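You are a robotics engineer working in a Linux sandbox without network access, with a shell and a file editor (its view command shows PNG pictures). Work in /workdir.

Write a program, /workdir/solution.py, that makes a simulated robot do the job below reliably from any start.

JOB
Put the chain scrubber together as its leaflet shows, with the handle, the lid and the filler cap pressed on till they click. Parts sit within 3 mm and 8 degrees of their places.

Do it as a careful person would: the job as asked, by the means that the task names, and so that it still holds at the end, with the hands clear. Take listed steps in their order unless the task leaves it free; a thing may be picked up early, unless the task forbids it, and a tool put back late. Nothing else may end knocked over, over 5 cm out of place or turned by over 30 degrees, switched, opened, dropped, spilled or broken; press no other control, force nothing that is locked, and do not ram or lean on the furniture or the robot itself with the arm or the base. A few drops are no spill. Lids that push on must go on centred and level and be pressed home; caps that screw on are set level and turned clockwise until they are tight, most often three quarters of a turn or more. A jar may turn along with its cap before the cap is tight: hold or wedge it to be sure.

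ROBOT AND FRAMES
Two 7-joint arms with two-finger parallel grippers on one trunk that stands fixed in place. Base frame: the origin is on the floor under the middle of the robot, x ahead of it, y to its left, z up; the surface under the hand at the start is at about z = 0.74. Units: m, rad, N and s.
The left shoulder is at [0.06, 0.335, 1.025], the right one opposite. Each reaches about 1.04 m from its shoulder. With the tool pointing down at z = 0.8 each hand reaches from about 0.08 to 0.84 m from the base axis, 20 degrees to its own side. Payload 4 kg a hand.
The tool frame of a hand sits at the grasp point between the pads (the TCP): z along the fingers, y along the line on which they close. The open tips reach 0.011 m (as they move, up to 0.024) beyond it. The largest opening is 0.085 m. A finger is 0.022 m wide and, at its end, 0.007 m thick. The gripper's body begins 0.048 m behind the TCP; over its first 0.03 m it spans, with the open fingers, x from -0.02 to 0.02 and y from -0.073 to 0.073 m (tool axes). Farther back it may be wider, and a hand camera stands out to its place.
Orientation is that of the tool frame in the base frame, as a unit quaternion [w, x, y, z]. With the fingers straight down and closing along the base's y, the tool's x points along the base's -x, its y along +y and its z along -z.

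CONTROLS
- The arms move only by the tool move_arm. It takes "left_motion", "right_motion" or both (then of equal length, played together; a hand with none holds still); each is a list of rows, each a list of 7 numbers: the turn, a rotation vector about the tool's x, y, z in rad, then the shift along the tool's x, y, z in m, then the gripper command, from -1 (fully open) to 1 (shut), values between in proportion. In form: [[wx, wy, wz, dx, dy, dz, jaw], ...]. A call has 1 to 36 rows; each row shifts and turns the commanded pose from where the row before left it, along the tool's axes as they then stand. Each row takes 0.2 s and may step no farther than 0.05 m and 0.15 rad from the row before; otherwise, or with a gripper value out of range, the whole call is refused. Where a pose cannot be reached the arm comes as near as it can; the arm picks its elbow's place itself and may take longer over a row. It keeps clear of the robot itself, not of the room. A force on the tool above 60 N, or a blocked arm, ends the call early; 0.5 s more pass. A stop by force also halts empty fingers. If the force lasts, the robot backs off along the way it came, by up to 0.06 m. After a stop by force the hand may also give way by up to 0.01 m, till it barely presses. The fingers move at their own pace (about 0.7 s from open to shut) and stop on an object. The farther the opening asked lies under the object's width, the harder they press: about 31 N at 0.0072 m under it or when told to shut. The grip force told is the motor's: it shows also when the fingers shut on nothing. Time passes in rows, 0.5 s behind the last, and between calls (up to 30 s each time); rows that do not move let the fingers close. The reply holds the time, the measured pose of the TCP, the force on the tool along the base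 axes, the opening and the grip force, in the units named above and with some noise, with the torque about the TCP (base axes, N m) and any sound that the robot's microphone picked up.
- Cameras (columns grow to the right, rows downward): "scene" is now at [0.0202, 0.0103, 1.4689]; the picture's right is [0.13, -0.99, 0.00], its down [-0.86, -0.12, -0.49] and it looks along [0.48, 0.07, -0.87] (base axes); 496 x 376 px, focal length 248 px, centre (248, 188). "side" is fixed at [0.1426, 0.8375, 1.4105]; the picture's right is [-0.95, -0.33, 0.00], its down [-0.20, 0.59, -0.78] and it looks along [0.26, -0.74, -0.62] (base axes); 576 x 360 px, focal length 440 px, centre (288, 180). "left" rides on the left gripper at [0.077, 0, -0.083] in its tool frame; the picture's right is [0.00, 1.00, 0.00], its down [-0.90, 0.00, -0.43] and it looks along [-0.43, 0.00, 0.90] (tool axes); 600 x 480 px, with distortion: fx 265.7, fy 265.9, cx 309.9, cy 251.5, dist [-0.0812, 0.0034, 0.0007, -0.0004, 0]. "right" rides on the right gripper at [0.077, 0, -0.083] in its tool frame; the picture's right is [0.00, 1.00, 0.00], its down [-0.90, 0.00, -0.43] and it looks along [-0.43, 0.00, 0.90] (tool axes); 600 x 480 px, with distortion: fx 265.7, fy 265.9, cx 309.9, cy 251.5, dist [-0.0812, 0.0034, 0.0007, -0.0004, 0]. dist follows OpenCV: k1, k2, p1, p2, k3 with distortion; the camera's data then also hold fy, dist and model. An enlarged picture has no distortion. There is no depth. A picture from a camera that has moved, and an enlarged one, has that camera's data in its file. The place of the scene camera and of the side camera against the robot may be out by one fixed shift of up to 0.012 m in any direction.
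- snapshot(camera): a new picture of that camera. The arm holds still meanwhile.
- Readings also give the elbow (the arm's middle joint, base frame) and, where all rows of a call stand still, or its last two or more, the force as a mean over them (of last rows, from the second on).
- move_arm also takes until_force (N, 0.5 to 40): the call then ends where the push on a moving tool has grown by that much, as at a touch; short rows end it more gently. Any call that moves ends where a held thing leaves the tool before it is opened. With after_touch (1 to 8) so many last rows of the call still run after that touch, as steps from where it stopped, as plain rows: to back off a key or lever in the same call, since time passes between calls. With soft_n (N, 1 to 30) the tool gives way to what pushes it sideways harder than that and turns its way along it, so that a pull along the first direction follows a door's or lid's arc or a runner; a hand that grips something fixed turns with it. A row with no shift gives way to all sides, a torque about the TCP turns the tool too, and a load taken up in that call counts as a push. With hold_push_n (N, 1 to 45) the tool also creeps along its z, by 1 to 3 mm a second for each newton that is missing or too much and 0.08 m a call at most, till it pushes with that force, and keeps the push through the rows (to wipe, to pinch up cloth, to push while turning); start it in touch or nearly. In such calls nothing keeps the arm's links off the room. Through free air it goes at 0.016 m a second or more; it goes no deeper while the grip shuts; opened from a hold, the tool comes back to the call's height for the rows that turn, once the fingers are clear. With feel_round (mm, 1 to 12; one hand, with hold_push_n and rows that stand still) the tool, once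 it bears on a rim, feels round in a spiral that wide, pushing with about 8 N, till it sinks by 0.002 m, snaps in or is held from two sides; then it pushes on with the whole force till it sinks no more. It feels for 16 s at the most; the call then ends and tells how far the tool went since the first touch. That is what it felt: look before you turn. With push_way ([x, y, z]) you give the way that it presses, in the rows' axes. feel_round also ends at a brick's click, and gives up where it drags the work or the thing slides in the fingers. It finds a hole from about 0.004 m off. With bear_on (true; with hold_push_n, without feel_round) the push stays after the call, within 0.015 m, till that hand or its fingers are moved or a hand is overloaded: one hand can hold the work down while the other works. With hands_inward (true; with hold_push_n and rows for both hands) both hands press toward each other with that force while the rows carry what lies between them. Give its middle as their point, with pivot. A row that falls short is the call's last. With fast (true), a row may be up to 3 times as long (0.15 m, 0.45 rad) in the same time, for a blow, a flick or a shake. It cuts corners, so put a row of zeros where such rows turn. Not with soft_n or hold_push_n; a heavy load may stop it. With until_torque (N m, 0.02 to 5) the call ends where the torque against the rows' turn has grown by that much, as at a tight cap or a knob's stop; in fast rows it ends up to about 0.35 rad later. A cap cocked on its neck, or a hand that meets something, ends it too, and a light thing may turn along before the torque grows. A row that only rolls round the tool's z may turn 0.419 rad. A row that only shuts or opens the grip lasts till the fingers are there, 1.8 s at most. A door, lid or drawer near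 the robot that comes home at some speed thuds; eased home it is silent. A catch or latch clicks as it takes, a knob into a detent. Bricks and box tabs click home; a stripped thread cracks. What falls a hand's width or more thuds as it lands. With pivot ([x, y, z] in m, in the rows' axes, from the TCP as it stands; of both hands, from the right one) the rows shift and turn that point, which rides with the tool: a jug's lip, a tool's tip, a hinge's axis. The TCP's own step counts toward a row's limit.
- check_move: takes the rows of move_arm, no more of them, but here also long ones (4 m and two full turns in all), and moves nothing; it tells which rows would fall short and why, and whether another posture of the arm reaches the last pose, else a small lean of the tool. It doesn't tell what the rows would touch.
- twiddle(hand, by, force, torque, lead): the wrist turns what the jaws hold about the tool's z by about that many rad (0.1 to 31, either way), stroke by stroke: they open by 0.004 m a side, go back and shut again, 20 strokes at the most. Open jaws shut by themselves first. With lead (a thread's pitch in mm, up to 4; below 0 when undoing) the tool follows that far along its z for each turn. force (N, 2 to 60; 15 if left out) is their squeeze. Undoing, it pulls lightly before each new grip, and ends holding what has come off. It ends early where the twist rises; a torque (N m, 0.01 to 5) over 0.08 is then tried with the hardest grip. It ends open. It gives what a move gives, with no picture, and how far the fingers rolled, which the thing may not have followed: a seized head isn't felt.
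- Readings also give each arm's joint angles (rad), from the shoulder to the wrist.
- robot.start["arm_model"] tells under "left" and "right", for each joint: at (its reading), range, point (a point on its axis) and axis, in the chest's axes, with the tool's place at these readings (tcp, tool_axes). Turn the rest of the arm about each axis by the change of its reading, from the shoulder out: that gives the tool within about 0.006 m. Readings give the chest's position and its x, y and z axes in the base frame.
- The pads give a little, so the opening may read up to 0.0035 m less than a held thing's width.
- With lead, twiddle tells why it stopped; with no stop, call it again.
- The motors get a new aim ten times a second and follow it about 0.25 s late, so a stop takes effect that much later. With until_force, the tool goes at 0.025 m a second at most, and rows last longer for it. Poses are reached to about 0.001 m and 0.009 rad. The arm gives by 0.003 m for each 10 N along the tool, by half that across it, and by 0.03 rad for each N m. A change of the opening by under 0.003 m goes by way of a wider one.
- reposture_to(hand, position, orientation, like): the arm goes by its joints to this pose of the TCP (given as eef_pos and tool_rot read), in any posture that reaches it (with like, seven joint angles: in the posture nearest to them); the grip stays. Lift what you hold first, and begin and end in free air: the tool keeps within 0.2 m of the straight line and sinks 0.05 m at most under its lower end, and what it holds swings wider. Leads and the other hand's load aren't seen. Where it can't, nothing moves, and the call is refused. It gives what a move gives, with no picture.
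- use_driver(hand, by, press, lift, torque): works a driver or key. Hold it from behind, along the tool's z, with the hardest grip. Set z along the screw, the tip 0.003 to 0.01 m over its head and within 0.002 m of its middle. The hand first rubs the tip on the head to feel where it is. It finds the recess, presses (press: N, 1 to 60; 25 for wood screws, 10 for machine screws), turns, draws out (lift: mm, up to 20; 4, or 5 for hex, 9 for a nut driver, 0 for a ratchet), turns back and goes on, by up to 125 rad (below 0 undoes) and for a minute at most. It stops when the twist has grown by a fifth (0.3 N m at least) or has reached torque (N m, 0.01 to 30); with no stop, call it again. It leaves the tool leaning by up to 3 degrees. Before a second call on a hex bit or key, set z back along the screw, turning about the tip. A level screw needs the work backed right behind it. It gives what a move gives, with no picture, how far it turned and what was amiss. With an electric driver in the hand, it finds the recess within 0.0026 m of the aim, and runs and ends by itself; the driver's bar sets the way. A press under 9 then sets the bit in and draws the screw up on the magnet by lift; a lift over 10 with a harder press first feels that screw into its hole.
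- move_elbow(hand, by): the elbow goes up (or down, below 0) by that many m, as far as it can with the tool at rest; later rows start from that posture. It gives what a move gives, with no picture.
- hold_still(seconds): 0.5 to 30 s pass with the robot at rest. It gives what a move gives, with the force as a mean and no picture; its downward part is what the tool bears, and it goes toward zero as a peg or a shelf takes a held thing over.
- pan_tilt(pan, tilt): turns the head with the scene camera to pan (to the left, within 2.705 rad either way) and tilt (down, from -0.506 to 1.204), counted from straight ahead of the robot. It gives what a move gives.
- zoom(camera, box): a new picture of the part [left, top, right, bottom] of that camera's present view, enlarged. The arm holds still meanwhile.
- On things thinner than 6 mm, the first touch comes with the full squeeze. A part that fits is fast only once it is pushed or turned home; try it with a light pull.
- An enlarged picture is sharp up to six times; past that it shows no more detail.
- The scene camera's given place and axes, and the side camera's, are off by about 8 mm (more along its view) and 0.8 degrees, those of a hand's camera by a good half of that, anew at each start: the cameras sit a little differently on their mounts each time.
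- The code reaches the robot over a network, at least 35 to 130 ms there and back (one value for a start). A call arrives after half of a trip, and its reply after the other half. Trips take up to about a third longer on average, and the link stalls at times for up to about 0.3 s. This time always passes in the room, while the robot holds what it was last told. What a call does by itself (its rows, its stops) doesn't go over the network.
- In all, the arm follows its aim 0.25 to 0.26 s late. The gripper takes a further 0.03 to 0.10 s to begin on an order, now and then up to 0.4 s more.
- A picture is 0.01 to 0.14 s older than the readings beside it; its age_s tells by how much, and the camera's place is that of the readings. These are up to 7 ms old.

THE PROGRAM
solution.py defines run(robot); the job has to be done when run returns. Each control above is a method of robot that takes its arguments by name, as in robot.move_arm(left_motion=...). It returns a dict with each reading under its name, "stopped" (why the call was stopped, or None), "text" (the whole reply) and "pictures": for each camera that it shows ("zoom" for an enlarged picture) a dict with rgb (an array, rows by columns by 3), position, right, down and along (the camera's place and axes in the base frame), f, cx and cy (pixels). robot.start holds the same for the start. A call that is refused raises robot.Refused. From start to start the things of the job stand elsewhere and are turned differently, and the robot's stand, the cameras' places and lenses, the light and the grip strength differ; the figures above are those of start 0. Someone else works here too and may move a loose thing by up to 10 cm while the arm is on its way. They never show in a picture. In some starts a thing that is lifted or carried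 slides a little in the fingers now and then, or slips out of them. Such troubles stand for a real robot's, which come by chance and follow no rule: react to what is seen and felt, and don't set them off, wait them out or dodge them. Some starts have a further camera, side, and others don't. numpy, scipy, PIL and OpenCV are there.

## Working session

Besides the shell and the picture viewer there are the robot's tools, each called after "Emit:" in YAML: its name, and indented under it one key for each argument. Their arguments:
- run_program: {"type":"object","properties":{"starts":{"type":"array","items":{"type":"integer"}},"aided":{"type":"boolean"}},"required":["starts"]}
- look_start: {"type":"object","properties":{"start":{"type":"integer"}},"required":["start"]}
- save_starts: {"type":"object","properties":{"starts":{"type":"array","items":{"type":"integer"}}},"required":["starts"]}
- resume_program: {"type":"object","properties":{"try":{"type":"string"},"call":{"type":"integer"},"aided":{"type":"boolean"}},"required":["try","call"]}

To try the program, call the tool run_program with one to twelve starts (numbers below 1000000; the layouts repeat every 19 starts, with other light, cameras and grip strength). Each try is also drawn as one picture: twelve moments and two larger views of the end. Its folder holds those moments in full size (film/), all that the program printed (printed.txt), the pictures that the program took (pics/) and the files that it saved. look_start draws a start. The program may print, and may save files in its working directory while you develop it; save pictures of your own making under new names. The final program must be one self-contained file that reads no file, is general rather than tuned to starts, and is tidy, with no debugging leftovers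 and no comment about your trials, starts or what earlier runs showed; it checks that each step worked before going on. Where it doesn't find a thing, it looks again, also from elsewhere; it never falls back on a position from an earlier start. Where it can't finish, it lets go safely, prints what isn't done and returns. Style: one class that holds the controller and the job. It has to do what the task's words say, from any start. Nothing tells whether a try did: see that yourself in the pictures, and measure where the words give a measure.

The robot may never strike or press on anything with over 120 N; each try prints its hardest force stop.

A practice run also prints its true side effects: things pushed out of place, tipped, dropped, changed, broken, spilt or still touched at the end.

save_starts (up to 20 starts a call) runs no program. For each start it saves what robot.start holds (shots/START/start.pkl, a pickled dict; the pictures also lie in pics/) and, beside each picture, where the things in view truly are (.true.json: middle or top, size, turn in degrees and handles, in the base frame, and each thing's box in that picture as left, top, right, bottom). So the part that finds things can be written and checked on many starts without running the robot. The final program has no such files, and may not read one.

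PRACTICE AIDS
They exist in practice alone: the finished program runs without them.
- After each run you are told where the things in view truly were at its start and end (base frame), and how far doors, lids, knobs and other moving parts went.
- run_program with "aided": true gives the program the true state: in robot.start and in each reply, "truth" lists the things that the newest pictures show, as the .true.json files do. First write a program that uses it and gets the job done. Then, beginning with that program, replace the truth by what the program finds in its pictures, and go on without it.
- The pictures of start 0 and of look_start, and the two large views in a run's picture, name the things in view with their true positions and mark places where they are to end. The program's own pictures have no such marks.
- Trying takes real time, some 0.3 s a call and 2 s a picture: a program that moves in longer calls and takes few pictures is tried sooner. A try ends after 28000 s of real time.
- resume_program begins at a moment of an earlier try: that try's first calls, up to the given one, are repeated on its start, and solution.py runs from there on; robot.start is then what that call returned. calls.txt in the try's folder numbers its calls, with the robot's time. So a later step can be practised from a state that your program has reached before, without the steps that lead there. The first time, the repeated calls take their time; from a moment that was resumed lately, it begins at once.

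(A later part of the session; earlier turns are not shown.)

```bash
cd /workdir && cat src/a_geom.py
```

```text
"""Assembles the chain scrubber in the order of its leaflet.

Parts are found by colour with the head camera and then measured by fitting their outlines to
enlarged pictures of the hand cameras, whose mounts are first calibrated on the scrubber's body.
Poses are 4x4 matrices in metres; the parts' dimensions are written in millimetres.
"""
import functools
import itertools
from types import SimpleNamespace

import cv2
import numpy as np
from scipy.optimize import differential_evolution, least_squares
from scipy.spatial import ConvexHull
from scipy.spatial.transform import Rotation

MM = 1e-3
TABLE_Z = 0.74
FULL_GAP = 0.085
HANDS = ("left", "right")
SIDE = {"left": 1, "right": -1}
SHOULDER = np.array([0.06, 0.335, 1.025])
UPPER_ARM, FOREARM, WRIST_TO_TCP = 0.421, 0.314, 0.31
IMPOSSIBLE = 100
QUARTER = np.pi / 2


# ---------------------------------------------------------------- poses

def pose(position=(0, 0, 0), turn=(0, 0, 0)):
    T = np.eye(4)
    T[:3, :3] = Rotation.from_rotvec(turn).as_matrix()
    T[:3, 3] = position
    return T


def at(x=0.0, y=0.0, z=0.0, yaw=0.0):
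    """A level pose from millimetres and a heading in radians."""
    return pose(np.array([x, y, z]) * MM, (0, 0, yaw))


def inv(T):
    return np.linalg.inv(T)


def apply(T, points):
    return np.asarray(points) @ T[:3, :3].T + T[:3, 3]


def shifted(T, by):
    return pose(by) @ T


def raised(T, by):
    return shifted(T, (0, 0, by))


def backed(tool, by):
    return tool @ pose((0, 0, -by))


def turn_of(T):
    return Rotation.from_matrix(T[:3, :3]).as_rotvec()


def heading(T):
    return np.arctan2(-T[0, 1], T[1, 1])


def wrap(angle):
    return (angle + np.pi) % (2 * np.pi) - np.pi


def norm(vector):
    return float(np.linalg.norm(vector))


def apart(T, other):
    """The distance between two poses along the table."""
    return norm(T[:2, 3] - other[:2, 3])


def line(start, end, spin=0.0, stride=0.04):
    """Poses, one for each row, along the straight line between two poses; spin is the turn about the vertical."""
    rest, shift = turn_of(inv(at(yaw=spin) @ start) @ end), end[:3, 3] - start[:3, 3]
    count = int(np.ceil(max(norm(shift) / stride, (abs(spin) + norm(rest)) / 0.14) - 1e-6))
    poses = [at(yaw=spin * k / count) @ start @ pose(turn=rest * k / count) for k in range(1, count + 1)]
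    for k, T in enumerate(poses, 1):
        T[:3, 3] = start[:3, 3] + shift * k / count
    return poses


def lever(T):
    """How a small shift and turn of the base frame shifts and turns a pose."""
    slopes = np.eye(6)
    slopes[:3, 3:] = np.cross(T[:3, 3], np.eye(3))
    return slopes


def like_turns(period):
    """The turns about its own z that leave a thing looking the same; a round thing has the period 0."""
    return np.arange(0, 2 * np.pi - 0.01, period or np.pi / 6)


def nearest_alike(T, other, period):
    """Of the poses that look like T, the one that is turned most like the other."""
    turn = heading(inv(T) @ other)
    return T @ at(yaw=period * round(turn / period) if period else turn)


FINGERS_DOWN = np.diag([-1.0, 1.0, -1.0, 1.0])


def tool_down(position, yaw):
    return pose(position, (0, 0, yaw)) @ FINGERS_DOWN


def upright(tool):
    return tool_down(tool[:3, 3], heading(tool))


# ---------------------------------------------------------------- shapes: lists of convex pieces

def box(xs, ys, zs, rounding=0.5):
    """The corners of a box with rounded edges."""
    low, high = np.array([xs, ys, zs], float).T
    ways = np.array([w for w in itertools.product((0, 1, 2), repeat=3) if max(w) == 2], float)
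    ways /= np.linalg.norm(ways, axis=1, keepdims=True)
    corner = (high - low) / 2 - rounding + rounding * ways
    signs = np.array(list(itertools.product((-1, 1), repeat=3)))
    return ((low + high) / 2 + (signs[:, None] * corner).reshape(-1, 3)) * MM


def lathe(axis, *profile):
    """The corners of a turned piece about the y or z axis, from (position, radius) pairs."""
    a = np.linspace(0, 2 * np.pi, 32, endpoint=False)
    rings = np.vstack([np.c_[r * np.cos(a), r * np.sin(a), np.full(len(a), h)] for h, r in profile])
    return (rings if axis == "z" else rings[:, [0, 2, 1]]) * MM


def placed(T, pieces):
    return [apply(T, piece) for piece in pieces]


def bounding_box(points):
    return np.array(list(itertools.product(*zip(points.min(0), points.max(0)))))


def middle_of(points):
    return (points.min(0) + points.max(0)) / 2


# Weights on red, green and blue that are high on a piece and lower around it.
BLUE, YELLOW, RED = (-1, 0, 1), (0.5, 0.5, -1), (1, -1, 0)
DARK, WHITE, ANY = (-0.45, -0.35, -0.2), (0, 0.3, 0.7), (0, 0, 0)


def kind(pieces, cuts, tint, height=0, period=np.pi, marks=None, core=None, holes=()):
    """How a thing looks.

    pieces are (corners, colour key) pairs; marks are those of them that are traced in pictures, and core is the one
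    to take hold of; holes tell apart poses with the same outline. Its blob is sought where a colour key in cuts
    exceeds one of its levels, and tint bounds its blueness and redness against the table. Its frame stands at
    height; after a turn by period it looks the same.
    """
    marks = marks or pieces
    return SimpleNamespace(
        solid=[piece for piece, _ in pieces], core=pieces[0][0] if core is None else core, holes=holes,
        shape=[piece for piece, _ in marks], keys=np.array([key for _, key in marks], float), cuts=cuts,
        tint=np.array(tint), height=height * MM, period=period, perched=False, righted=None)


def reframed(model, T, **changes):
    """The same thing in another frame, in which its own frame has the pose T."""
    moved = {name: placed(T, getattr(model, name)) for name in ("solid", "shape", "holes")}
    return SimpleNamespace(**{**vars(model), **moved, "core": apply(T, model.core), **changes})


def freedom_of(model, shift, turn, rise=0.0):
    """How a thing's pose can vary; a perched thing whose height is open may also be tilted."""
    return shift, shift, rise, 0.3 * bool(rise and model.perched), 0, turn if model.period else 0


AXLE = lathe("y", (-19.5, 2.2), (-18.9, 2.8), (18.9, 2.8), (19.5, 2.2))
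BRISTLES = [(lathe("z", (0, 9), (20, 9)), ANY)]
BODY = [(box((-75, 75), (-23, 23), (0, 41.5)), BLUE), (box((-75, 75), (7.3, 23), (0, 52)), BLUE),
        (box((-75, 75), (-23, -7.3), (0, 52)), BLUE), (box((-15.6, 15.6), (20, 41.1), (0, 15)), BLUE),
        (box((-13.4, 13.4), (-36, -20), (0, 34)), BLUE)]
KINDS = {
    "body": kind(BODY, {BLUE: (0.3, 0.5)}, ((0.5, 2), (-0.9, -0.15)), period=2 * np.pi),
    "closed body": kind(BODY + [(box((-78.5, 78.5), (-26.3, 26.3), (46.5, 69), 0.9), BLUE)],
                        {BLUE: (0.2, 0.3)}, ((0.3, 1.2), (-0.6, -0.1)), period=2 * np.pi),
    "lid": kind([(box((-78.5, 78.5), (-26.4, 26.4), (0, 22.8), 0.9), BLUE)],
                {BLUE: (0.2, 0.3)}, ((0.27, 0.58), (-0.3, -0.08)), holes=[lathe("z", (21.9, 5.7), (22, 5.7))]),
    "tray": kind([(box((-50, 50), (-40, 40), (0, 28), 5), RED)], {RED: (0.3,)}, ((-1.5, -0.1), (0.35, 2))),
    "stand": kind([(box((-77, 77), (-24, 24), (0, 4)), RED)], {RED: (0.1, 0.15)}, ((-0.6, -0.1), (0.1, 0.35))),
    "pad": kind([(box((-10.5, 10.5), (-18.5, 18.5), (0, 28), 2), YELLOW)],
                {(-0.5, 1.5, -1): (0.18, 0.3)}, ((-1.5, -0.35), (-0.05, 0.2))),
    "wheel": kind([(lathe("y", (-7, 16.8), (7, 16.8)), RED), (lathe("y", (-14.7, 5), (14.7, 5)), DARK),
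                   (AXLE, DARK)],
                  {RED: (0.07, 0.13, 0.2, 0.28, 0.35)}, ((-1.4, -0.3), (0.25, 0.8)),
                  height=25, core=lathe("y", (-19.5, 17), (19.5, 17))),
    "roller": kind([(lathe("y", (-14.7, 6), (-13, 8), (-5.8, 8), (-4.8, 6.5)), WHITE),
                    (lathe("y", (14.7, 6), (13, 8), (5.8, 8), (4.8, 6.5)), WHITE),
                    (lathe("y", (-6, 6.5), (6, 6.5)), WHITE), (AXLE, DARK)],
                   {(-1.5, 0, 2.5): (-0.3, 0.0, 0.2, 0.35)}, ((0.03, 0.35), (-0.15, 0.03)),
                   height=25, core=lathe("y", (-19.5, 8), (19.5, 8))),
    "handle": kind([(box((-9.9, 9.9), (-48.6, 48.6), (23, 41), 4), DARK),
                    (box((-9.9, 9.9), (-48.6, -35.2), (0, 30), 2.5), DARK),
                    (box((-9.9, 9.9), (43.8, 48.7), (0, 24), 1), DARK)],
                   {DARK: (0.25, 0.4, 0.55, 0.7, 0.85), (0.7, -0.4, -1.3): (0.3, 0.45)},
                   ((0.08, 0.38), (-0.15, 0.0)), period=2 * np.pi),
    "magnet": kind([(box((-12, 12), (-5, 5), (0, 22), 1), (-1.6, -0.4, 1.2))],
                   {(-1.3, -0.3, 0.9): (0.15, 0.25, 0.35, 0.5), BLUE: (0.08, 0.12)}, ((0.04, 0.33), (-0.14, 0.01))),
    "cap": kind([(lathe("z", (6.6, 9.2), (15.8, 9.2), (17, 7.9)), RED),
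                 (lathe("z", (0, 4.6), (1.5, 5.7), (6.6, 5.7)), RED)],
                {RED: (0.2, 0.4)}, ((-0.8, -0.1), (0.3, 1)), period=0),
    "brush": kind(BRISTLES, {DARK: (0.15, 0.4, 0.65)}, ((0, 0.4), (-0.16, 0.02)), period=0,
                  marks=[(lathe("z", (19.7, 4.8), (20, 4.8)), DARK)]),
}


def toppled(righted, yaw=0, period=np.pi, model=None, **changes):
    """A part that has tipped over by a quarter turn about y from the way of lying that is called righted."""
    model = model or KINDS[righted]
    tipped = pose(turn=(0, QUARTER, 0)) @ at(yaw=yaw)
    corners = apply(tipped, np.vstack(model.solid))
    tipped = shifted(tipped, -np.r_[middle_of(corners)[:2], corners[:, 2].min()])
    return reframed(model, tipped, period=period, righted=righted, tipped=tipped, **changes)


# The ways in which dropped parts come to lie; the first word of each name is that of the part.
KINDS["wheel astray"] = reframed(KINDS["wheel"], np.eye(4), height=21 * MM, perched=True)
KINDS["roller astray"] = reframed(KINDS["roller"], np.eye(4), height=8 * MM, perched=True)
KINDS["pad on its side"] = toppled("pad")
KINDS["pad on its end"] = toppled("pad", QUARTER)
KINDS["magnet on its side"] = toppled("magnet", QUARTER)
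KINDS["magnet on its end"] = toppled("magnet")
KINDS["brush on its side"] = toppled("brush", model=kind(BRISTLES, {BLUE: (0.08, 0.12)}, KINDS["brush"].tint))
KINDS["cap on its side"] = toppled("cap", period=2 * np.pi)
KINDS["cap on its head"] = toppled("cap on its side", period=0)
KINDS["lid on its end"] = toppled("lid", 0, 2 * np.pi, tint=np.array(((0.27, 0.9), (-0.45, -0.08))))
KINDS["lid on its back"] = toppled("lid on its end")
KINDS["lid on its side"] = toppled("lid on its end", QUARTER, 2 * np.pi)
KINDS["handle on its end"] = toppled("handle", QUARTER, 2 * np.pi)
KINDS["handle on its back"] = toppled("handle on its end", 0, 2 * np.pi)
KINDS["handle on its left"] = toppled("handle on its end", QUARTER, 2 * np.pi)
KINDS["handle on its right"] = toppled("handle on its end", -QUARTER, 2 * np.pi)


def part_of(name):
    return name.split()[0]


def corners_of(thing):
    return apply(thing.T, np.vstack(KINDS[thing.name].solid))


def ways_to_lie(name):
    return [other for other in KINDS if part_of(other) == part_of(name)]


def easily_confused(model, T):
    """A pose, and those that a single picture hardly tells from it."""
    if model.perched:
        return [raised(T, 0.01 * abs(roll)) @ pose(turn=(roll, 0, 0)) for roll in (0, -0.4, 0.4, -0.8, 0.8)]
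    return [T, T @ at(yaw=np.pi)] if model.period > np.pi else [T]


LEAFLET = np.array([(x, y, z) for x, z in ((0, 0), (150, 265), (193, 265), (193, 0)) for y in (-210, 210)]) * MM


# ---------------------------------------------------------------- the gripper and the assembly

def tip_reach(gap):
    """How far the fingertips reach beyond the TCP."""
    return np.interp(gap / MM, (10, 21, 32, 42, 64, 85), (24.3, 24.1, 23.3, 22.4, 18, 10.6)) * MM


def finger_shape(gap):
    inner, tip = gap / MM / 2, tip_reach(gap) / MM
    finger = [box((-11, 11), (inner, inner + 7.5), (tip - 38, tip)),
              box((-14, 14), (inner + 2, inner + 22), (tip - 55, tip - 30)),
              box((-20, 20), (inner + 2, inner + 36), (-50, tip - 45))]
    return finger + [piece * (1, -1, 1) for piece in finger]


HAND_SHAPE = [box((-20, 20), (-73, 73), (-100, -48)), box((-42, 42), (-42, 42), (-300, -78)),
              box((40, 100), (-22, 22), (-128, -72)), box((0, 76), (-50, 50), (-182, -148)),
              box((-65, 65), (-65, 65), (-365, -260))]


def surface_points(pieces):
    """Points spread over the bounding boxes of the pieces."""
    grid = np.array([w for w in itertools.product(np.linspace(0, 1, 5), repeat=3) if min(w) == 0 or max(w) == 1])
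    return np.vstack([piece.min(0) + grid * np.ptp(piece, axis=0) for piece in pieces])


@functools.cache
def gripper_points(gap):
    return surface_points(finger_shape(gap) + HAND_SHAPE)


def clearance(points, obstacles):
    """The least distance of the points from convex obstacles, which are given by their faces' planes."""
    return min((points @ planes[:, :3].T + planes[:, 3]).max(1).min() for planes in obstacles)


def from_shoulder(hand, T):
    """Where the wrist stands against the shoulder at a tool pose."""
    return T[:3, 3] - WRIST_TO_TCP * T[:3, 2] - SHOULDER * (1, SIDE[hand], 1)


def bearing(hand, T):
    x, y, _ = from_shoulder(hand, T)
    return np.arctan2(y, x)


def posture(hand, T):
    """About how the arm stands at a tool pose: how far its wrist is out, how bent it is and how twisted."""
    wrist = from_shoulder(hand, T)
    reach = norm(wrist)
    dip = np.arccos(np.clip((reach ** 2 + FOREARM ** 2 - UPPER_ARM ** 2) / (2 * reach * FOREARM), -1, 1))
    slope = min(dip - np.arcsin(wrist[2] / reach), 1.2)
    x, y, z = apply(at(yaw=bearing(hand, T)), (np.cos(slope), 0, -np.sin(slope))) @ T[:3, :3]
    return SimpleNamespace(reach=reach, bend=np.arctan2(np.hypot(x, y), z), twist=-SIDE[hand] * np.arctan2(y, x))


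def awkwardness(hand, T, gap, obstacles):
    """A cost of a tool pose that grows near obstacles, near the trunk and towards the ends of the arm's ranges."""
    arm, on_the_way, local = posture(hand, T), posture(hand, upright(T)), gripper_points(round(gap, 3))
    points = apply(T, local)
    way_in = [points - back * T[:3, 2] for back in (0, 0.03, 0.06, 0.09)] if T[2, 2] > -0.99 else [points]
    room = clearance(np.vstack(way_in), obstacles)
    over_table = (points[:, 2] - 0.1 * (tip_reach(gap) - local[:, 2])).min() > TABLE_Z
    twist, stretch = max(abs(arm.twist), abs(on_the_way.twist)), max(arm.reach, on_the_way.reach)
    inward = -SIDE[hand] * bearing(hand, backed(T, 0.09))
    strains = np.array([(0.02 - room) / 0.005, (twist - 2.1) / 0.15, (arm.bend - 1.75) / 0.05, (0.35 - arm.bend) / 0.04,
                        (stretch - 0.58) / 0.05, (0.29 - arm.reach) / 0.02, (inward - 1.15) / 0.04])
    possible = arm.reach > 0.252 and stretch < 0.7 and arm.bend < 2 and inward < 1.35 and room > 0.002 and over_table
    return (np.maximum(strains, 0) ** 2).sum() + IMPOSSIBLE * (not possible)


def leaning(tool, gap, lean):
    """An upright tool pose leant about the line on which the fingers close, with their tips no lower than before."""
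    tips = pose((0, 0, tip_reach(gap)))
    return raised(tool @ tips @ pose(turn=(0, lean, 0)) @ inv(tips), 11 * MM * abs(np.sin(lean)))


def regrips(name):
    """The ways to take a part and set it down again, either as it lies or a quarter turn nearer to upright."""
    model = KINDS[name]
    outcomes = [(name, np.eye(4))] + ([(model.righted, model.tipped)] if model.righted else [])
    leans = (0, -0.52, 0.52, -0.65, 0.65, -0.92, 0.92, -1.05, 1.05)
    for (outcome, frame), yaw, lean in itertools.product(outcomes, np.arange(0, model.period or 1, QUARTER), leans):
        tool = at(yaw=yaw) @ FINGERS_DOWN @ pose(turn=(0, lean, 0))
        width, lengthwise = np.ptp(model.core @ tool[:3, 1]), at(yaw=yaw)[:3, 0]
        if width > 0.06 or frame[:3, 2] @ tool[:3, 2] > -0.49:
            continue
        tips = middle_of(model.core) + 5 * MM * tool[:3, 2]
        for ground in (np.eye(4), frame):
            up = ground[:3, 2]
            lowest = (tips - ground[:3, 3]) @ up - 11 * MM * abs(tool[:3, 0] @ up)
            tips += up * max(2 * MM - lowest, 0)
        has_ends = outcome == name and not lean and np.ptp(model.core @ lengthwise) > 0.09
        for offset in (0, -0.03, 0.03) if has_ends else [0]:
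            grasp = backed(shifted(tool, tips + offset * lengthwise), tip_reach(width))
            yield SimpleNamespace(grasp=grasp, width=width, outcome=outcome, frame=frame,
                                  cost=4 * abs(lean) + 8 * bool(offset) + 50 * (outcome == name))


def handling(width, tips, yaw, entry, drop=0.0, offset=0.0, sidle=0.0, click=False):
    """How a part is handled, in millimetres.

    It is gripped across width with the fingertips at the height tips, offset along its y, the hand turned by yaw.
    It meets its guides at the height entry over its seat, and is let go at the height drop. A part that is guided
    on one side only enters clear of that wall by sidle and is then brought up against it.
    """
    reach = tip_reach(width * MM) / MM
    return SimpleNamespace(width=width * MM, tool=at(0, offset, tips + reach, yaw) @ FINGERS_DOWN,
                           entry=entry * MM, drop=drop * MM, sidle=sidle * MM, click=click)


HANDLING = {
    "pad": handling(21, 15, QUARTER, entry=24, drop=16, sidle=1.5),
    "brush": handling(18, 7, 0, entry=26, drop=20.2),
    "wheel": handling(14, 6, 0, entry=24, drop=14),
    "roller": handling(16, -2.5, QUARTER, entry=18, drop=13.8),
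    "magnet": handling(24, 5.5, QUARTER, entry=11, drop=6.3, offset=6),
    "handle": handling(20, 23.5, QUARTER, entry=22, offset=35.5, click=True),
    "lid": handling(53, 8, 0, entry=6, click=True),
    "cap": handling(18, 4, 0, entry=6, drop=2.5, click=True),
}


def leaflet_step(name, seat, top):
    """A step of the leaflet: the part's seat in the body's frame, and the spot on top where shut fingers press it."""
    return SimpleNamespace(name=name, seat=seat, press=raised(top, tip_reach(0)) @ FINGERS_DOWN, how=HANDLING[name])


STEPS = [
    leaflet_step("pad", at(-61, 0, 22), at(-58, 0, 50, QUARTER)),
    leaflet_step("brush", at(-35, 10, 26), at(-19.5, 6.5, 46)),
    leaflet_step("brush", at(-35, -10, 26), at(-19.5, -6.5, 46)),
    leaflet_step("wheel", at(-3, 0, 31), at(-3, 0, 48)),
    leaflet_step("wheel", at(35, 0, 31), at(35, 0, 48)),
    leaflet_step("roller", at(62, 0, 38) @ pose(turn=(0, -0.33, 0)), at(57, 0, 46, QUARTER)),
    leaflet_step("magnet", at(0, 32.5, 4), at(0, 38.5, 26, QUARTER)),
    leaflet_step("handle", at(0, -76.1, 12.5), at(0, -37, 53, QUARTER)),
    leaflet_step("lid", at(0, 0, 46.5), at(0, 0, 69.5)),
    leaflet_step("cap", at(0, 0, 63.5), at(0, 0, 80.5)),
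]
```

```bash
cd /workdir && cat src/b_vision.py src/c_detect.py
```

```text
# ---------------------------------------------------------------- fitting outlines to pictures

def camera_pose(picture):
    axes = np.array([picture["right"], picture["down"], picture["along"]], float).T
    return pose(picture["position"], Rotation.from_matrix(axes).as_rotvec())


def make_view(picture, T):
    """A picture with the pose of its camera; covers are the pieces that hide parts of it."""
    rgb = cv2.GaussianBlur(np.asarray(picture["rgb"], np.float32), (0, 0), 1.0)
    centre = np.array([picture["cx"], picture["cy"]]) - 0.5
    return SimpleNamespace(rgb=rgb, T=T, f=float(picture["f"]), centre=centre, covers=[])


def project(view, points):
    local = (np.asarray(points) - view.T[:3, 3]) @ view.T[:3, :3]
    return view.f * local[..., :2] / np.maximum(local[..., 2:], 0.01) + view.centre


def unproject(view, pixels, z):
    """Where the rays through the pixels meet the level plane at height z."""
    flat = (np.asarray(pixels, float) - view.centre) / view.f
    rays = np.concatenate([flat, np.ones_like(flat[..., :1])], -1) @ view.T[:3, :3].T
    return view.T[:3, 3] + rays * (z - view.T[2, 3]) / np.minimum(rays[..., 2:], -1e-3)


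def in_picture(view, pixels):
    return ((pixels > 4) & (pixels < np.array(view.rgb.shape[1::-1]) - 5)).all(-1)


def sample(image, pixels):
    pixels = pixels.astype(np.float32)
    return cv2.remap(image, pixels[..., 0], pixels[..., 1], cv2.INTER_LINEAR, borderMode=cv2.BORDER_REPLICATE)


def hull_of(view, points):
    """The outline of a convex piece: its corners' indices and pixels, and its sides' outward normals."""
    pixels = project(view, points)
    order = cv2.convexHull(pixels.astype(np.float32), returnPoints=False)[:, 0]
    corners = pixels[order]
    sides = np.roll(corners, -1, 0) - corners
    lengths = np.linalg.norm(sides, axis=1) + 1e-9
    normals = np.c_[sides[:, 1], -sides[:, 0]] / lengths[:, None]
    return SimpleNamespace(order=order, corners=corners, lengths=lengths, normals=normals)


def outside_by(hull, pixels):
    solid = hull.lengths > 0.05
    offsets = (hull.corners * hull.normals).sum(1)
    return (pixels @ hull.normals[solid].T - offsets[solid]).max(1, initial=-1e9)


def outline(view, shape, T):
    """Points on the visible outline of a shape in its own frame, their normals in the picture and their pieces."""
    hulls = [hull_of(view, apply(T, piece)) for piece in shape]
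    covers = [hull_of(view, piece) for piece in view.covers]
    spacing = max(hull.lengths.sum() for hull in hulls) / 250 + 0.5
    points, normals, owners = [], [], []
    for index, (piece, hull) in enumerate(zip(shape, hulls)):
        ends = np.cumsum(hull.lengths)
        run = np.arange(spacing / 2, ends[-1], spacing)
        side = np.searchsorted(ends, run)
        share = (1 - (ends[side] - run) / hull.lengths[side])[:, None]
        found = piece[hull.order[side]] * (1 - share) + piece[np.roll(hull.order, -1)[side]] * share
        pixels = project(view, apply(T, found))
        keep = in_picture(view, pixels)
        for other in hulls:
            if other is not hull:
                keep &= outside_by(other, pixels) > -0.2
        for cover in covers:
            keep &= outside_by(cover, pixels) > 0.008 * view.f
        # An upright face seen edge-on mirrors the table, so its lower edge does not show.
        normal = hull.normals[side]
        plane = np.c_[normal, -((pixels - view.centre) * normal).sum(1) / view.f]
        edge_on = abs(plane @ view.T[2, :3]) < 0.15 * np.linalg.norm(plane, axis=1)
        keep &= ~(edge_on & ((found - piece.mean(0)) @ T[2, :3] < -8 * MM))
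        points.append(found[keep])
        normals.append(normal[keep])
        owners += [index] * keep.sum()
    return np.vstack(points), np.vstack(normals), np.array(owners, int)


def find_edges(view, pixels, normals, span, keys):
    """For each pixel, the offset along its normal of the clearest nearby edge, and the edge's strength.

    An edge is where the pixel's colour key falls off; with the key ANY, every change of colour counts.
    """
    reach = int(np.ceil(span)) + 2
    steps = np.arange(-reach, reach + 1)
    along = np.c_[-normals[:, 1], normals[:, 0]]
    line = pixels[:, None] + steps[:, None] * normals[:, None]
    colour = sum(sample(view.rgb, line + k * along[:, None]) for k in (-1.5, 0, 1.5)) / 3
    total = colour.sum(2, keepdims=True) + 30
    slope = np.gradient(colour, axis=1) * 3 / np.median(total)
    unkeyed = np.linalg.norm(slope, axis=2) / 2 + 6 * np.linalg.norm(np.gradient(colour / total, axis=1), axis=2)
    change = np.where(keys.any(1)[:, None], np.maximum(-(slope * keys[:, None]).sum(2), 0), unkeyed)
    strength = change[:, 1:-1] * (change[:, 1:-1] >= change[:, :-2]) * (change[:, 1:-1] > change[:, 2:])
    rows, best = np.arange(len(pixels)), (strength * np.exp(-0.7 * (steps[1:-1] / span) ** 2)).argmax(1)
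    before, top, after = (change[rows, best + k] for k in range(3))
    fine = np.clip((after - before) / (2 * np.maximum(2 * top - before - after, 1e-6)), -0.5, 0.5)
    return steps[best + 1] + fine, strength[rows, best]


def nudged(T, step):
    return T @ pose(step[:3], step[3:])


def edge_misses(view, thing, T, span):
    """A thing's outline at a pose, the edges found near it, and how the pose moves the outline towards them."""
    points, normals, owners = outline(view, thing.shape, T)
    if len(points) < 12:
        return None
    pixels = project(view, apply(T, points))
    offsets, strength = find_edges(view, pixels, normals, span, thing.keys[owners])
    slopes = [((project(view, apply(nudged(T, 1e-5 * way), points)) - pixels) * normals).sum(1) for way in np.eye(6)]
    return points, normals, pixels + offsets[:, None] * normals, offsets, strength, np.transpose(slopes) / 1e-5


def fit(views, thing, guess, freedom, search):
    """Fits a thing's outline to pictures.

    freedom says how far the pose may plausibly be from the guess (three shifts and three turns, in the
    thing's frame) and search how far from the guess edges are sought, in metres. The result's quality is
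    the share of the outline that lies on an edge.
    """
    free = np.flatnonzero(freedom)
    stiffness = np.diag(np.asarray(freedom, float)[free] ** -2)
    scale = np.mean([view.f / norm(apply(guess, thing.shape[0].mean(0)) - view.T[:3, 3]) for view in views])
    tight = max(0.3 * MM * scale, 0.8)
    step, span = np.zeros(6), max(search * scale, 3 * tight)
    for _ in range(int(np.log(span / tight) / np.log(1.4)) + 2):
        misses = list(filter(None, (edge_misses(view, thing, nudged(guess, step), span) for view in views)))
        if len(misses) < min(len(views), 2):
            return SimpleNamespace(T=guess, quality=0.0)
        points, normals, edges, offsets, strength, slopes = (np.concatenate(parts) for parts in zip(*misses))
        slopes, trust, change = slopes[:, free], np.clip(strength / 0.06, 0, 1), np.zeros(len(free))
        for width in (span, span / 2, span / 3, span / 4):
            weight = trust / (1 + ((offsets - slopes @ change) / width) ** 2) ** 2 / (2 * tight) ** 2
            change = np.linalg.solve((slopes.T * weight) @ slopes + stiffness,
                                     slopes.T @ (weight * offsets) - stiffness @ step[free])
        step[free] += change
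        span = max(span / 1.4, 2.5 * tight)
    good = (abs(offsets - slopes @ change) < 1.5 * tight) & (strength > 0.03)
    return SimpleNamespace(T=nudged(guess, step), quality=good.mean(),
                           points=points[good], normals=normals[good], edges=edges[good])


def holes_seen(views, thing, T):
    """The share of the rims of a blue thing's holes that shows where a pose puts them."""
    if not thing.holes:
        return 0
    rims = SimpleNamespace(shape=thing.holes, keys=-np.array([BLUE] * len(thing.holes), float))
    return fit(views, rims, T, (0.001, 0.001, 0.001, 0, 0, 0), 0.0015).quality


def share_in_sight(views, thing, T):
    """How much of a thing's outline is not covered, in the view that shows most of it."""
    def length(view):
        return len(outline(view, thing.shape, T)[0])

    return max(length(view) / max(length(SimpleNamespace(**{**vars(view), "covers": []})), 1) for view in views)


def likelihood(views, thing, found):
    """How well a fit explains the pictures: by its outline, its holes, and its resting level on the table."""
    corners = np.vstack(thing.solid)
    afloat = abs(apply(found.T, corners)[:, 2].min() - corners[:, 2].min() - TABLE_Z - thing.height)
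    doubt = 0 if thing.perched else 30 * np.clip(afloat - 0.0015, 0, 0.004) + 0.1 * (1 - found.T[2, 2])
    return found.quality + 0.3 * holes_seen(views, thing, found.T) - doubt


def solve_mount(sightings, mount, body, body_doubt):
    """The camera's pose on its carrier and the body's on the table that best explain (view, fit) pairs."""
    def unpack(x):
        return (nudged(mount, x[:6] * (0.01, 0.01, 0.01, 0.015, 0.015, 0.015)),
                nudged(body, body_doubt * np.insert(x[6:], 2, (0, 0, 0))))

    def misses(x):
        camera, T = unpack(x)
        parts = [x]
        for view, found in sightings:
            moved = SimpleNamespace(T=view.carrier @ camera, f=view.f, centre=view.centre)
            parts.append(((project(moved, apply(T, found.points)) - found.edges) * found.normals).sum(1))
        return np.concatenate(parts)

    return unpack(least_squares(misses, np.zeros(9), loss="soft_l1", f_scale=2).x)


# ---------------------------------------------------------------- finding things in pictures

def mosaic(views):
    """One large picture from enlarged pictures that were taken from the same place."""
    f = min(view.f for view in views)
    low = np.min([-view.centre * f / view.f for view in views], axis=0)
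    high = np.max([(view.rgb.shape[1::-1] - view.centre) * f / view.f for view in views], axis=0)
    size = tuple(int(n) for n in high - low)
    total = np.zeros((size[1], size[0], 4), np.float32)
    for view in views:
        ramps = [np.minimum(np.arange(n), np.arange(n)[::-1]).astype(np.float32) for n in view.rgb.shape[:2]]
        weight = np.outer(*ramps)[..., None]
        warp = np.c_[np.eye(2) * f / view.f, -low - view.centre * f / view.f]
        total += cv2.warpAffine(np.dstack([view.rgb * weight, weight]), warp, size)
    return SimpleNamespace(rgb=total[..., :3] / (total[..., 3:] + 1e-6), T=views[0].T, f=f, centre=-low)


def log_colour(rgb):
    return np.log(rgb + np.float32(8))


def table_colour(view, middle, reach):
    """The table's colour, from an area of which most is bare table."""
    spots = middle + np.array(list(itertools.product(np.linspace(-1, 1, 40), repeat=2))) * reach
    pixels = project(view, np.c_[spots, np.full(len(spots), TABLE_Z)])
    pixels = pixels[in_picture(view, pixels)]
    if len(pixels) < 10:
        raise RuntimeError("the table is out of sight")
    colours = log_colour(sample(view.rgb, pixels[None])[0])
    warmth = colours[:, 0] - colours[:, 2]
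    low, high = np.percentile(warmth, (45, 80))
    return np.median(colours[(warmth >= low) & (warmth <= high)], axis=0)


def silhouette(view, pieces, size, origin=(0, 0), shrink=1):
    mask = np.zeros(size, np.uint8)
    for piece in pieces:
        corners = cv2.convexHull(((project(view, piece) - origin) / shrink * 16).astype(np.int32))
        cv2.fillConvexPoly(mask, corners, 1, shift=4)
    return mask > 0


def fill_holes(mask, largest):
    for contour in cv2.findContours(mask, cv2.RETR_LIST, cv2.CHAIN_APPROX_SIMPLE)[0]:
        if cv2.contourArea(contour) < largest:
            cv2.fillPoly(mask, [contour], 1)


def blobs(view, thing, colours, usable):
    """Patches of a thing's colour and of about its size, each with the place on the table that it suggests."""
    middle = np.vstack(thing.shape).mean(0)
    extent = np.sort(np.ptp(np.vstack(thing.shape), axis=0))
    grain = np.ones((2 * int(max(view.f / 800, view.f * 0.9 * MM / (view.T[2, 3] - TABLE_Z))) + 3,) * 2, np.uint8)
    for key, level in [(key, level) for key, levels in thing.cuts.items() for level in levels]:
        keyed = ((colours @ np.float32(key) > level) & usable).astype(np.uint8)
        keyed = cv2.morphologyEx(keyed, cv2.MORPH_CLOSE, grain)
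        mask = cv2.morphologyEx(keyed, cv2.MORPH_OPEN, grain)
        if thing is KINDS["body"]:
            fill_holes(mask, extent[1] * extent[2] * (view.f / (view.T[2, 3] - TABLE_Z)) ** 2)
        count, labels, stats, centres = cv2.connectedComponentsWithStats(mask)
        places = unproject(view, np.nan_to_num(centres), TABLE_Z + thing.height + middle[2])
        areas = stats[:, 4] * ((places - view.T[:3, 3]) @ view.T[:3, 2] / view.f) ** 2
        for label in range(1, count):
            if max(0.4 * extent[0], 0.15 * extent[1]) * extent[2] < areas[label] < 2.2 * extent[1] * extent[2]:
                corner, size = stats[label, :2], stats[label, 2:4]
                origin, shrink = np.maximum(corner - size.max() // 2, 0), size.max() // 70 + 1
                end = corner + size + size.max() // 2
                window = np.s_[origin[1]:end[1]:shrink, origin[0]:end[0]:shrink]
                patch = labels[window] == label
                yield SimpleNamespace(mask=patch, colours=colours[window][patch & (keyed[window] > 0)],
                                      usable=usable[window], origin=origin, shrink=shrink, place=places[label])


def match_blob(view, thing, blob):
    """The pose in which a thing best explains a blob, and how well it does."""
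    def drawn(T):
        pieces = [apply(T, piece) for piece in thing.shape]
        return silhouette(view, pieces, blob.mask.shape, blob.origin, blob.shrink) & blob.usable

    def overlap(T):
        mask = drawn(T)
        return (mask & blob.mask).sum() / max((mask | blob.mask).sum(), 1)

    guesses = []
    for yaw in np.arange(0, max(thing.period, 0.1) - 0.01, np.pi / 18):
        T = pose((*blob.place[:2], TABLE_Z + thing.height), (0, 0, yaw))
        covered = np.argwhere(drawn(T))
        if len(covered):
            centre = covered.mean(0)[::-1] * blob.shrink + blob.origin
            T = shifted(T, blob.place - unproject(view, centre, blob.place[2]))
        guesses.append(T)
    overlaps = np.array([overlap(T) for T in guesses])
    peaks = (overlaps >= np.roll(overlaps, 1)) & (overlaps >= np.roll(overlaps, -1))
    best = SimpleNamespace(score=0.0)
    search = 1 * MM + 0.08 * np.ptp(np.vstack(thing.shape), axis=0).max()
    for index in [k for k in np.argsort(-overlaps) if peaks[k] and overlaps[k] > max(0.4, 0.8 * overlaps.max())][:4]:
        found = fit([view], thing, guesses[index], freedom_of(thing, 0.01, 0.3, 0.008 * thing.perched), search)
        found.score = overlap(found.T) * (0.3 + 0.7 * found.quality)
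        best = max(best, found, key=lambda item: item.score)
    return best


def has_bristles(view, colours, T):
    """Whether a ring of white bristles surrounds the dark hub of an upright side brush."""
    ring = sample(colours, project(view, apply(T, lathe("z", (19.5, 7))))[None])[0]
    hub = sample(colours, project(view, apply(T, lathe("z", (20, 2.5))))[None])[0]
    quarters = np.median(ring.reshape(4, -1, 3), axis=1)
    return (quarters[:, 2].min() > np.median(hub[:, 2]) + 0.5 and np.ptp(quarters[:, 2]) < 0.5
            and (quarters[:, 2] - quarters[:, 0]).min() > 0.08)


def find(view, name):
    """All sightings of a kind of thing on the table, the best first."""
    thing, colours = KINDS[name], log_colour(view.rgb) - view.table
    usable = ~silhouette(view, view.covers, view.rgb.shape[:2]) & (view.rgb.max(2) > 0)
    sightings = []
    for blob in blobs(view, thing, colours, usable):
        if not len(blob.colours):
            continue
        red, green, blue = np.median(blob.colours, axis=0)
        tint = np.array([blue - red, red - green])
        if (tint < thing.tint[:, 0]).any() or (tint > thing.tint[:, 1]).any():
            continue
        found = match_blob(view, thing, blob)
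        if found.score > 0.35 and (name != "brush" or has_bristles(view, colours, found.T)):
            sightings.append(SimpleNamespace(name=name, T=found.T, score=found.score, seat=None))
    distinct = []
    for seen in sorted(sightings, key=lambda item: -item.score):
        if all(apart(seen.T, other.T) > 15 * MM for other in distinct):
            distinct.append(seen)
    return distinct


def fit_tilted(views, thing, place):
    """Fits a thing that leans on something, from the pose near a place in which it covers most of its colour."""
    corners, (key, levels) = np.vstack(thing.solid), next(iter(thing.cuts.items()))
    middle, size, windows = middle_of(corners), np.ptp(corners, axis=0).max(), []
    for view in views:
        shrink = view.f * (size + 0.01) / norm(place - view.T[:3, 3]) / 40
        origin = project(view, place) - 40 * shrink
        pixels = origin + shrink * np.dstack(np.meshgrid(range(80), range(80)))
        colour = (log_colour(sample(view.rgb, pixels)) - view.table) @ key
        usable = in_picture(view, pixels) & ~silhouette(view, view.covers, colour.shape, origin, shrink)
        windows.append((view, np.clip(2 * colour / np.median(levels) - 2, -1, 1) * usable, origin, shrink))

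    def posed(x):
        return pose(place + x[:3], (0, 0, x[3])) @ pose(turn=(*x[4:], 0)) @ pose(-middle)

    def loss(x):
        pieces = placed(posed(x), thing.solid)
        covered = sum(gain[silhouette(view, pieces, gain.shape, *window)].sum() for view, gain, *window in windows)
        return covered * (0.05 * norm(x[4:]) - 1)

    limits = np.array([0.01 + size / 4] * 3 + [np.pi, 0.8, 0.8])
    best = differential_evolution(loss, np.c_[-limits, limits], maxiter=40, popsize=12, polish=False, seed=0)
    return fit(views, thing, posed(best.x), (0.01, 0.01, 0.01, 0.2, 0.2, 0.2), 0.002 + size / 30)


def is_new(seen, view, earlier):
    """Whether the place of a sighting looks different from how it looked in an earlier view."""
    points = apply(seen.T, surface_points([KINDS[seen.name].core]))
    points = (points + points.mean(0)) / 2
    now, before = (log_colour(sample(v.rgb, project(v, points)[None])[0]) - v.table for v in (view, earlier))
    return np.median(np.linalg.norm(now - before, axis=1)) > 0.07


def find_leaflets(view):
    """The poses of the leaning white boards, found by their borders."""
    def border(inset):
        across, up = np.linspace(-200, 200, 16), np.linspace(10, 290, 12)
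        spots = [(y, h) for y in across for h in (inset, 304 - inset)]
        spots += [(y, h) for h in up for y in (inset - 210, 210 - inset)]
        return np.array([(0.5 * h, y, 0.866 * h) for y, h in spots]) * MM

    def whiteness(places, points):
        pixels = project(view, places[:, None] + points)
        return sample(white, pixels) * in_picture(view, pixels)

    white = log_colour(view.rgb) @ np.float32((-0.5, 0, 1.5))
    places = np.array(list(itertools.product(np.arange(0.35, 0.7, 0.005), np.arange(-0.3, 1.0, 0.005), [TABLE_Z])))
    yaws = np.radians(np.arange(-6, 6.1, 1.5))
    scores = np.array([np.clip((whiteness(places, apply(at(yaw=yaw), border(5)))
                                - whiteness(places, apply(at(yaw=yaw), border(-5)))) / 0.15, -1, 1).mean(1)
                       for yaw in yaws])
    boards = []
    while scores.max() > 0.35 and len(boards) < 4:
        turn, place = np.unravel_index(scores.argmax(), scores.shape)
        boards.append(pose(places[place], (0, 0, yaws[turn])))
        scores[:, abs(places[:, 1] - places[place, 1]) < 0.42] = 0
    return boards
```

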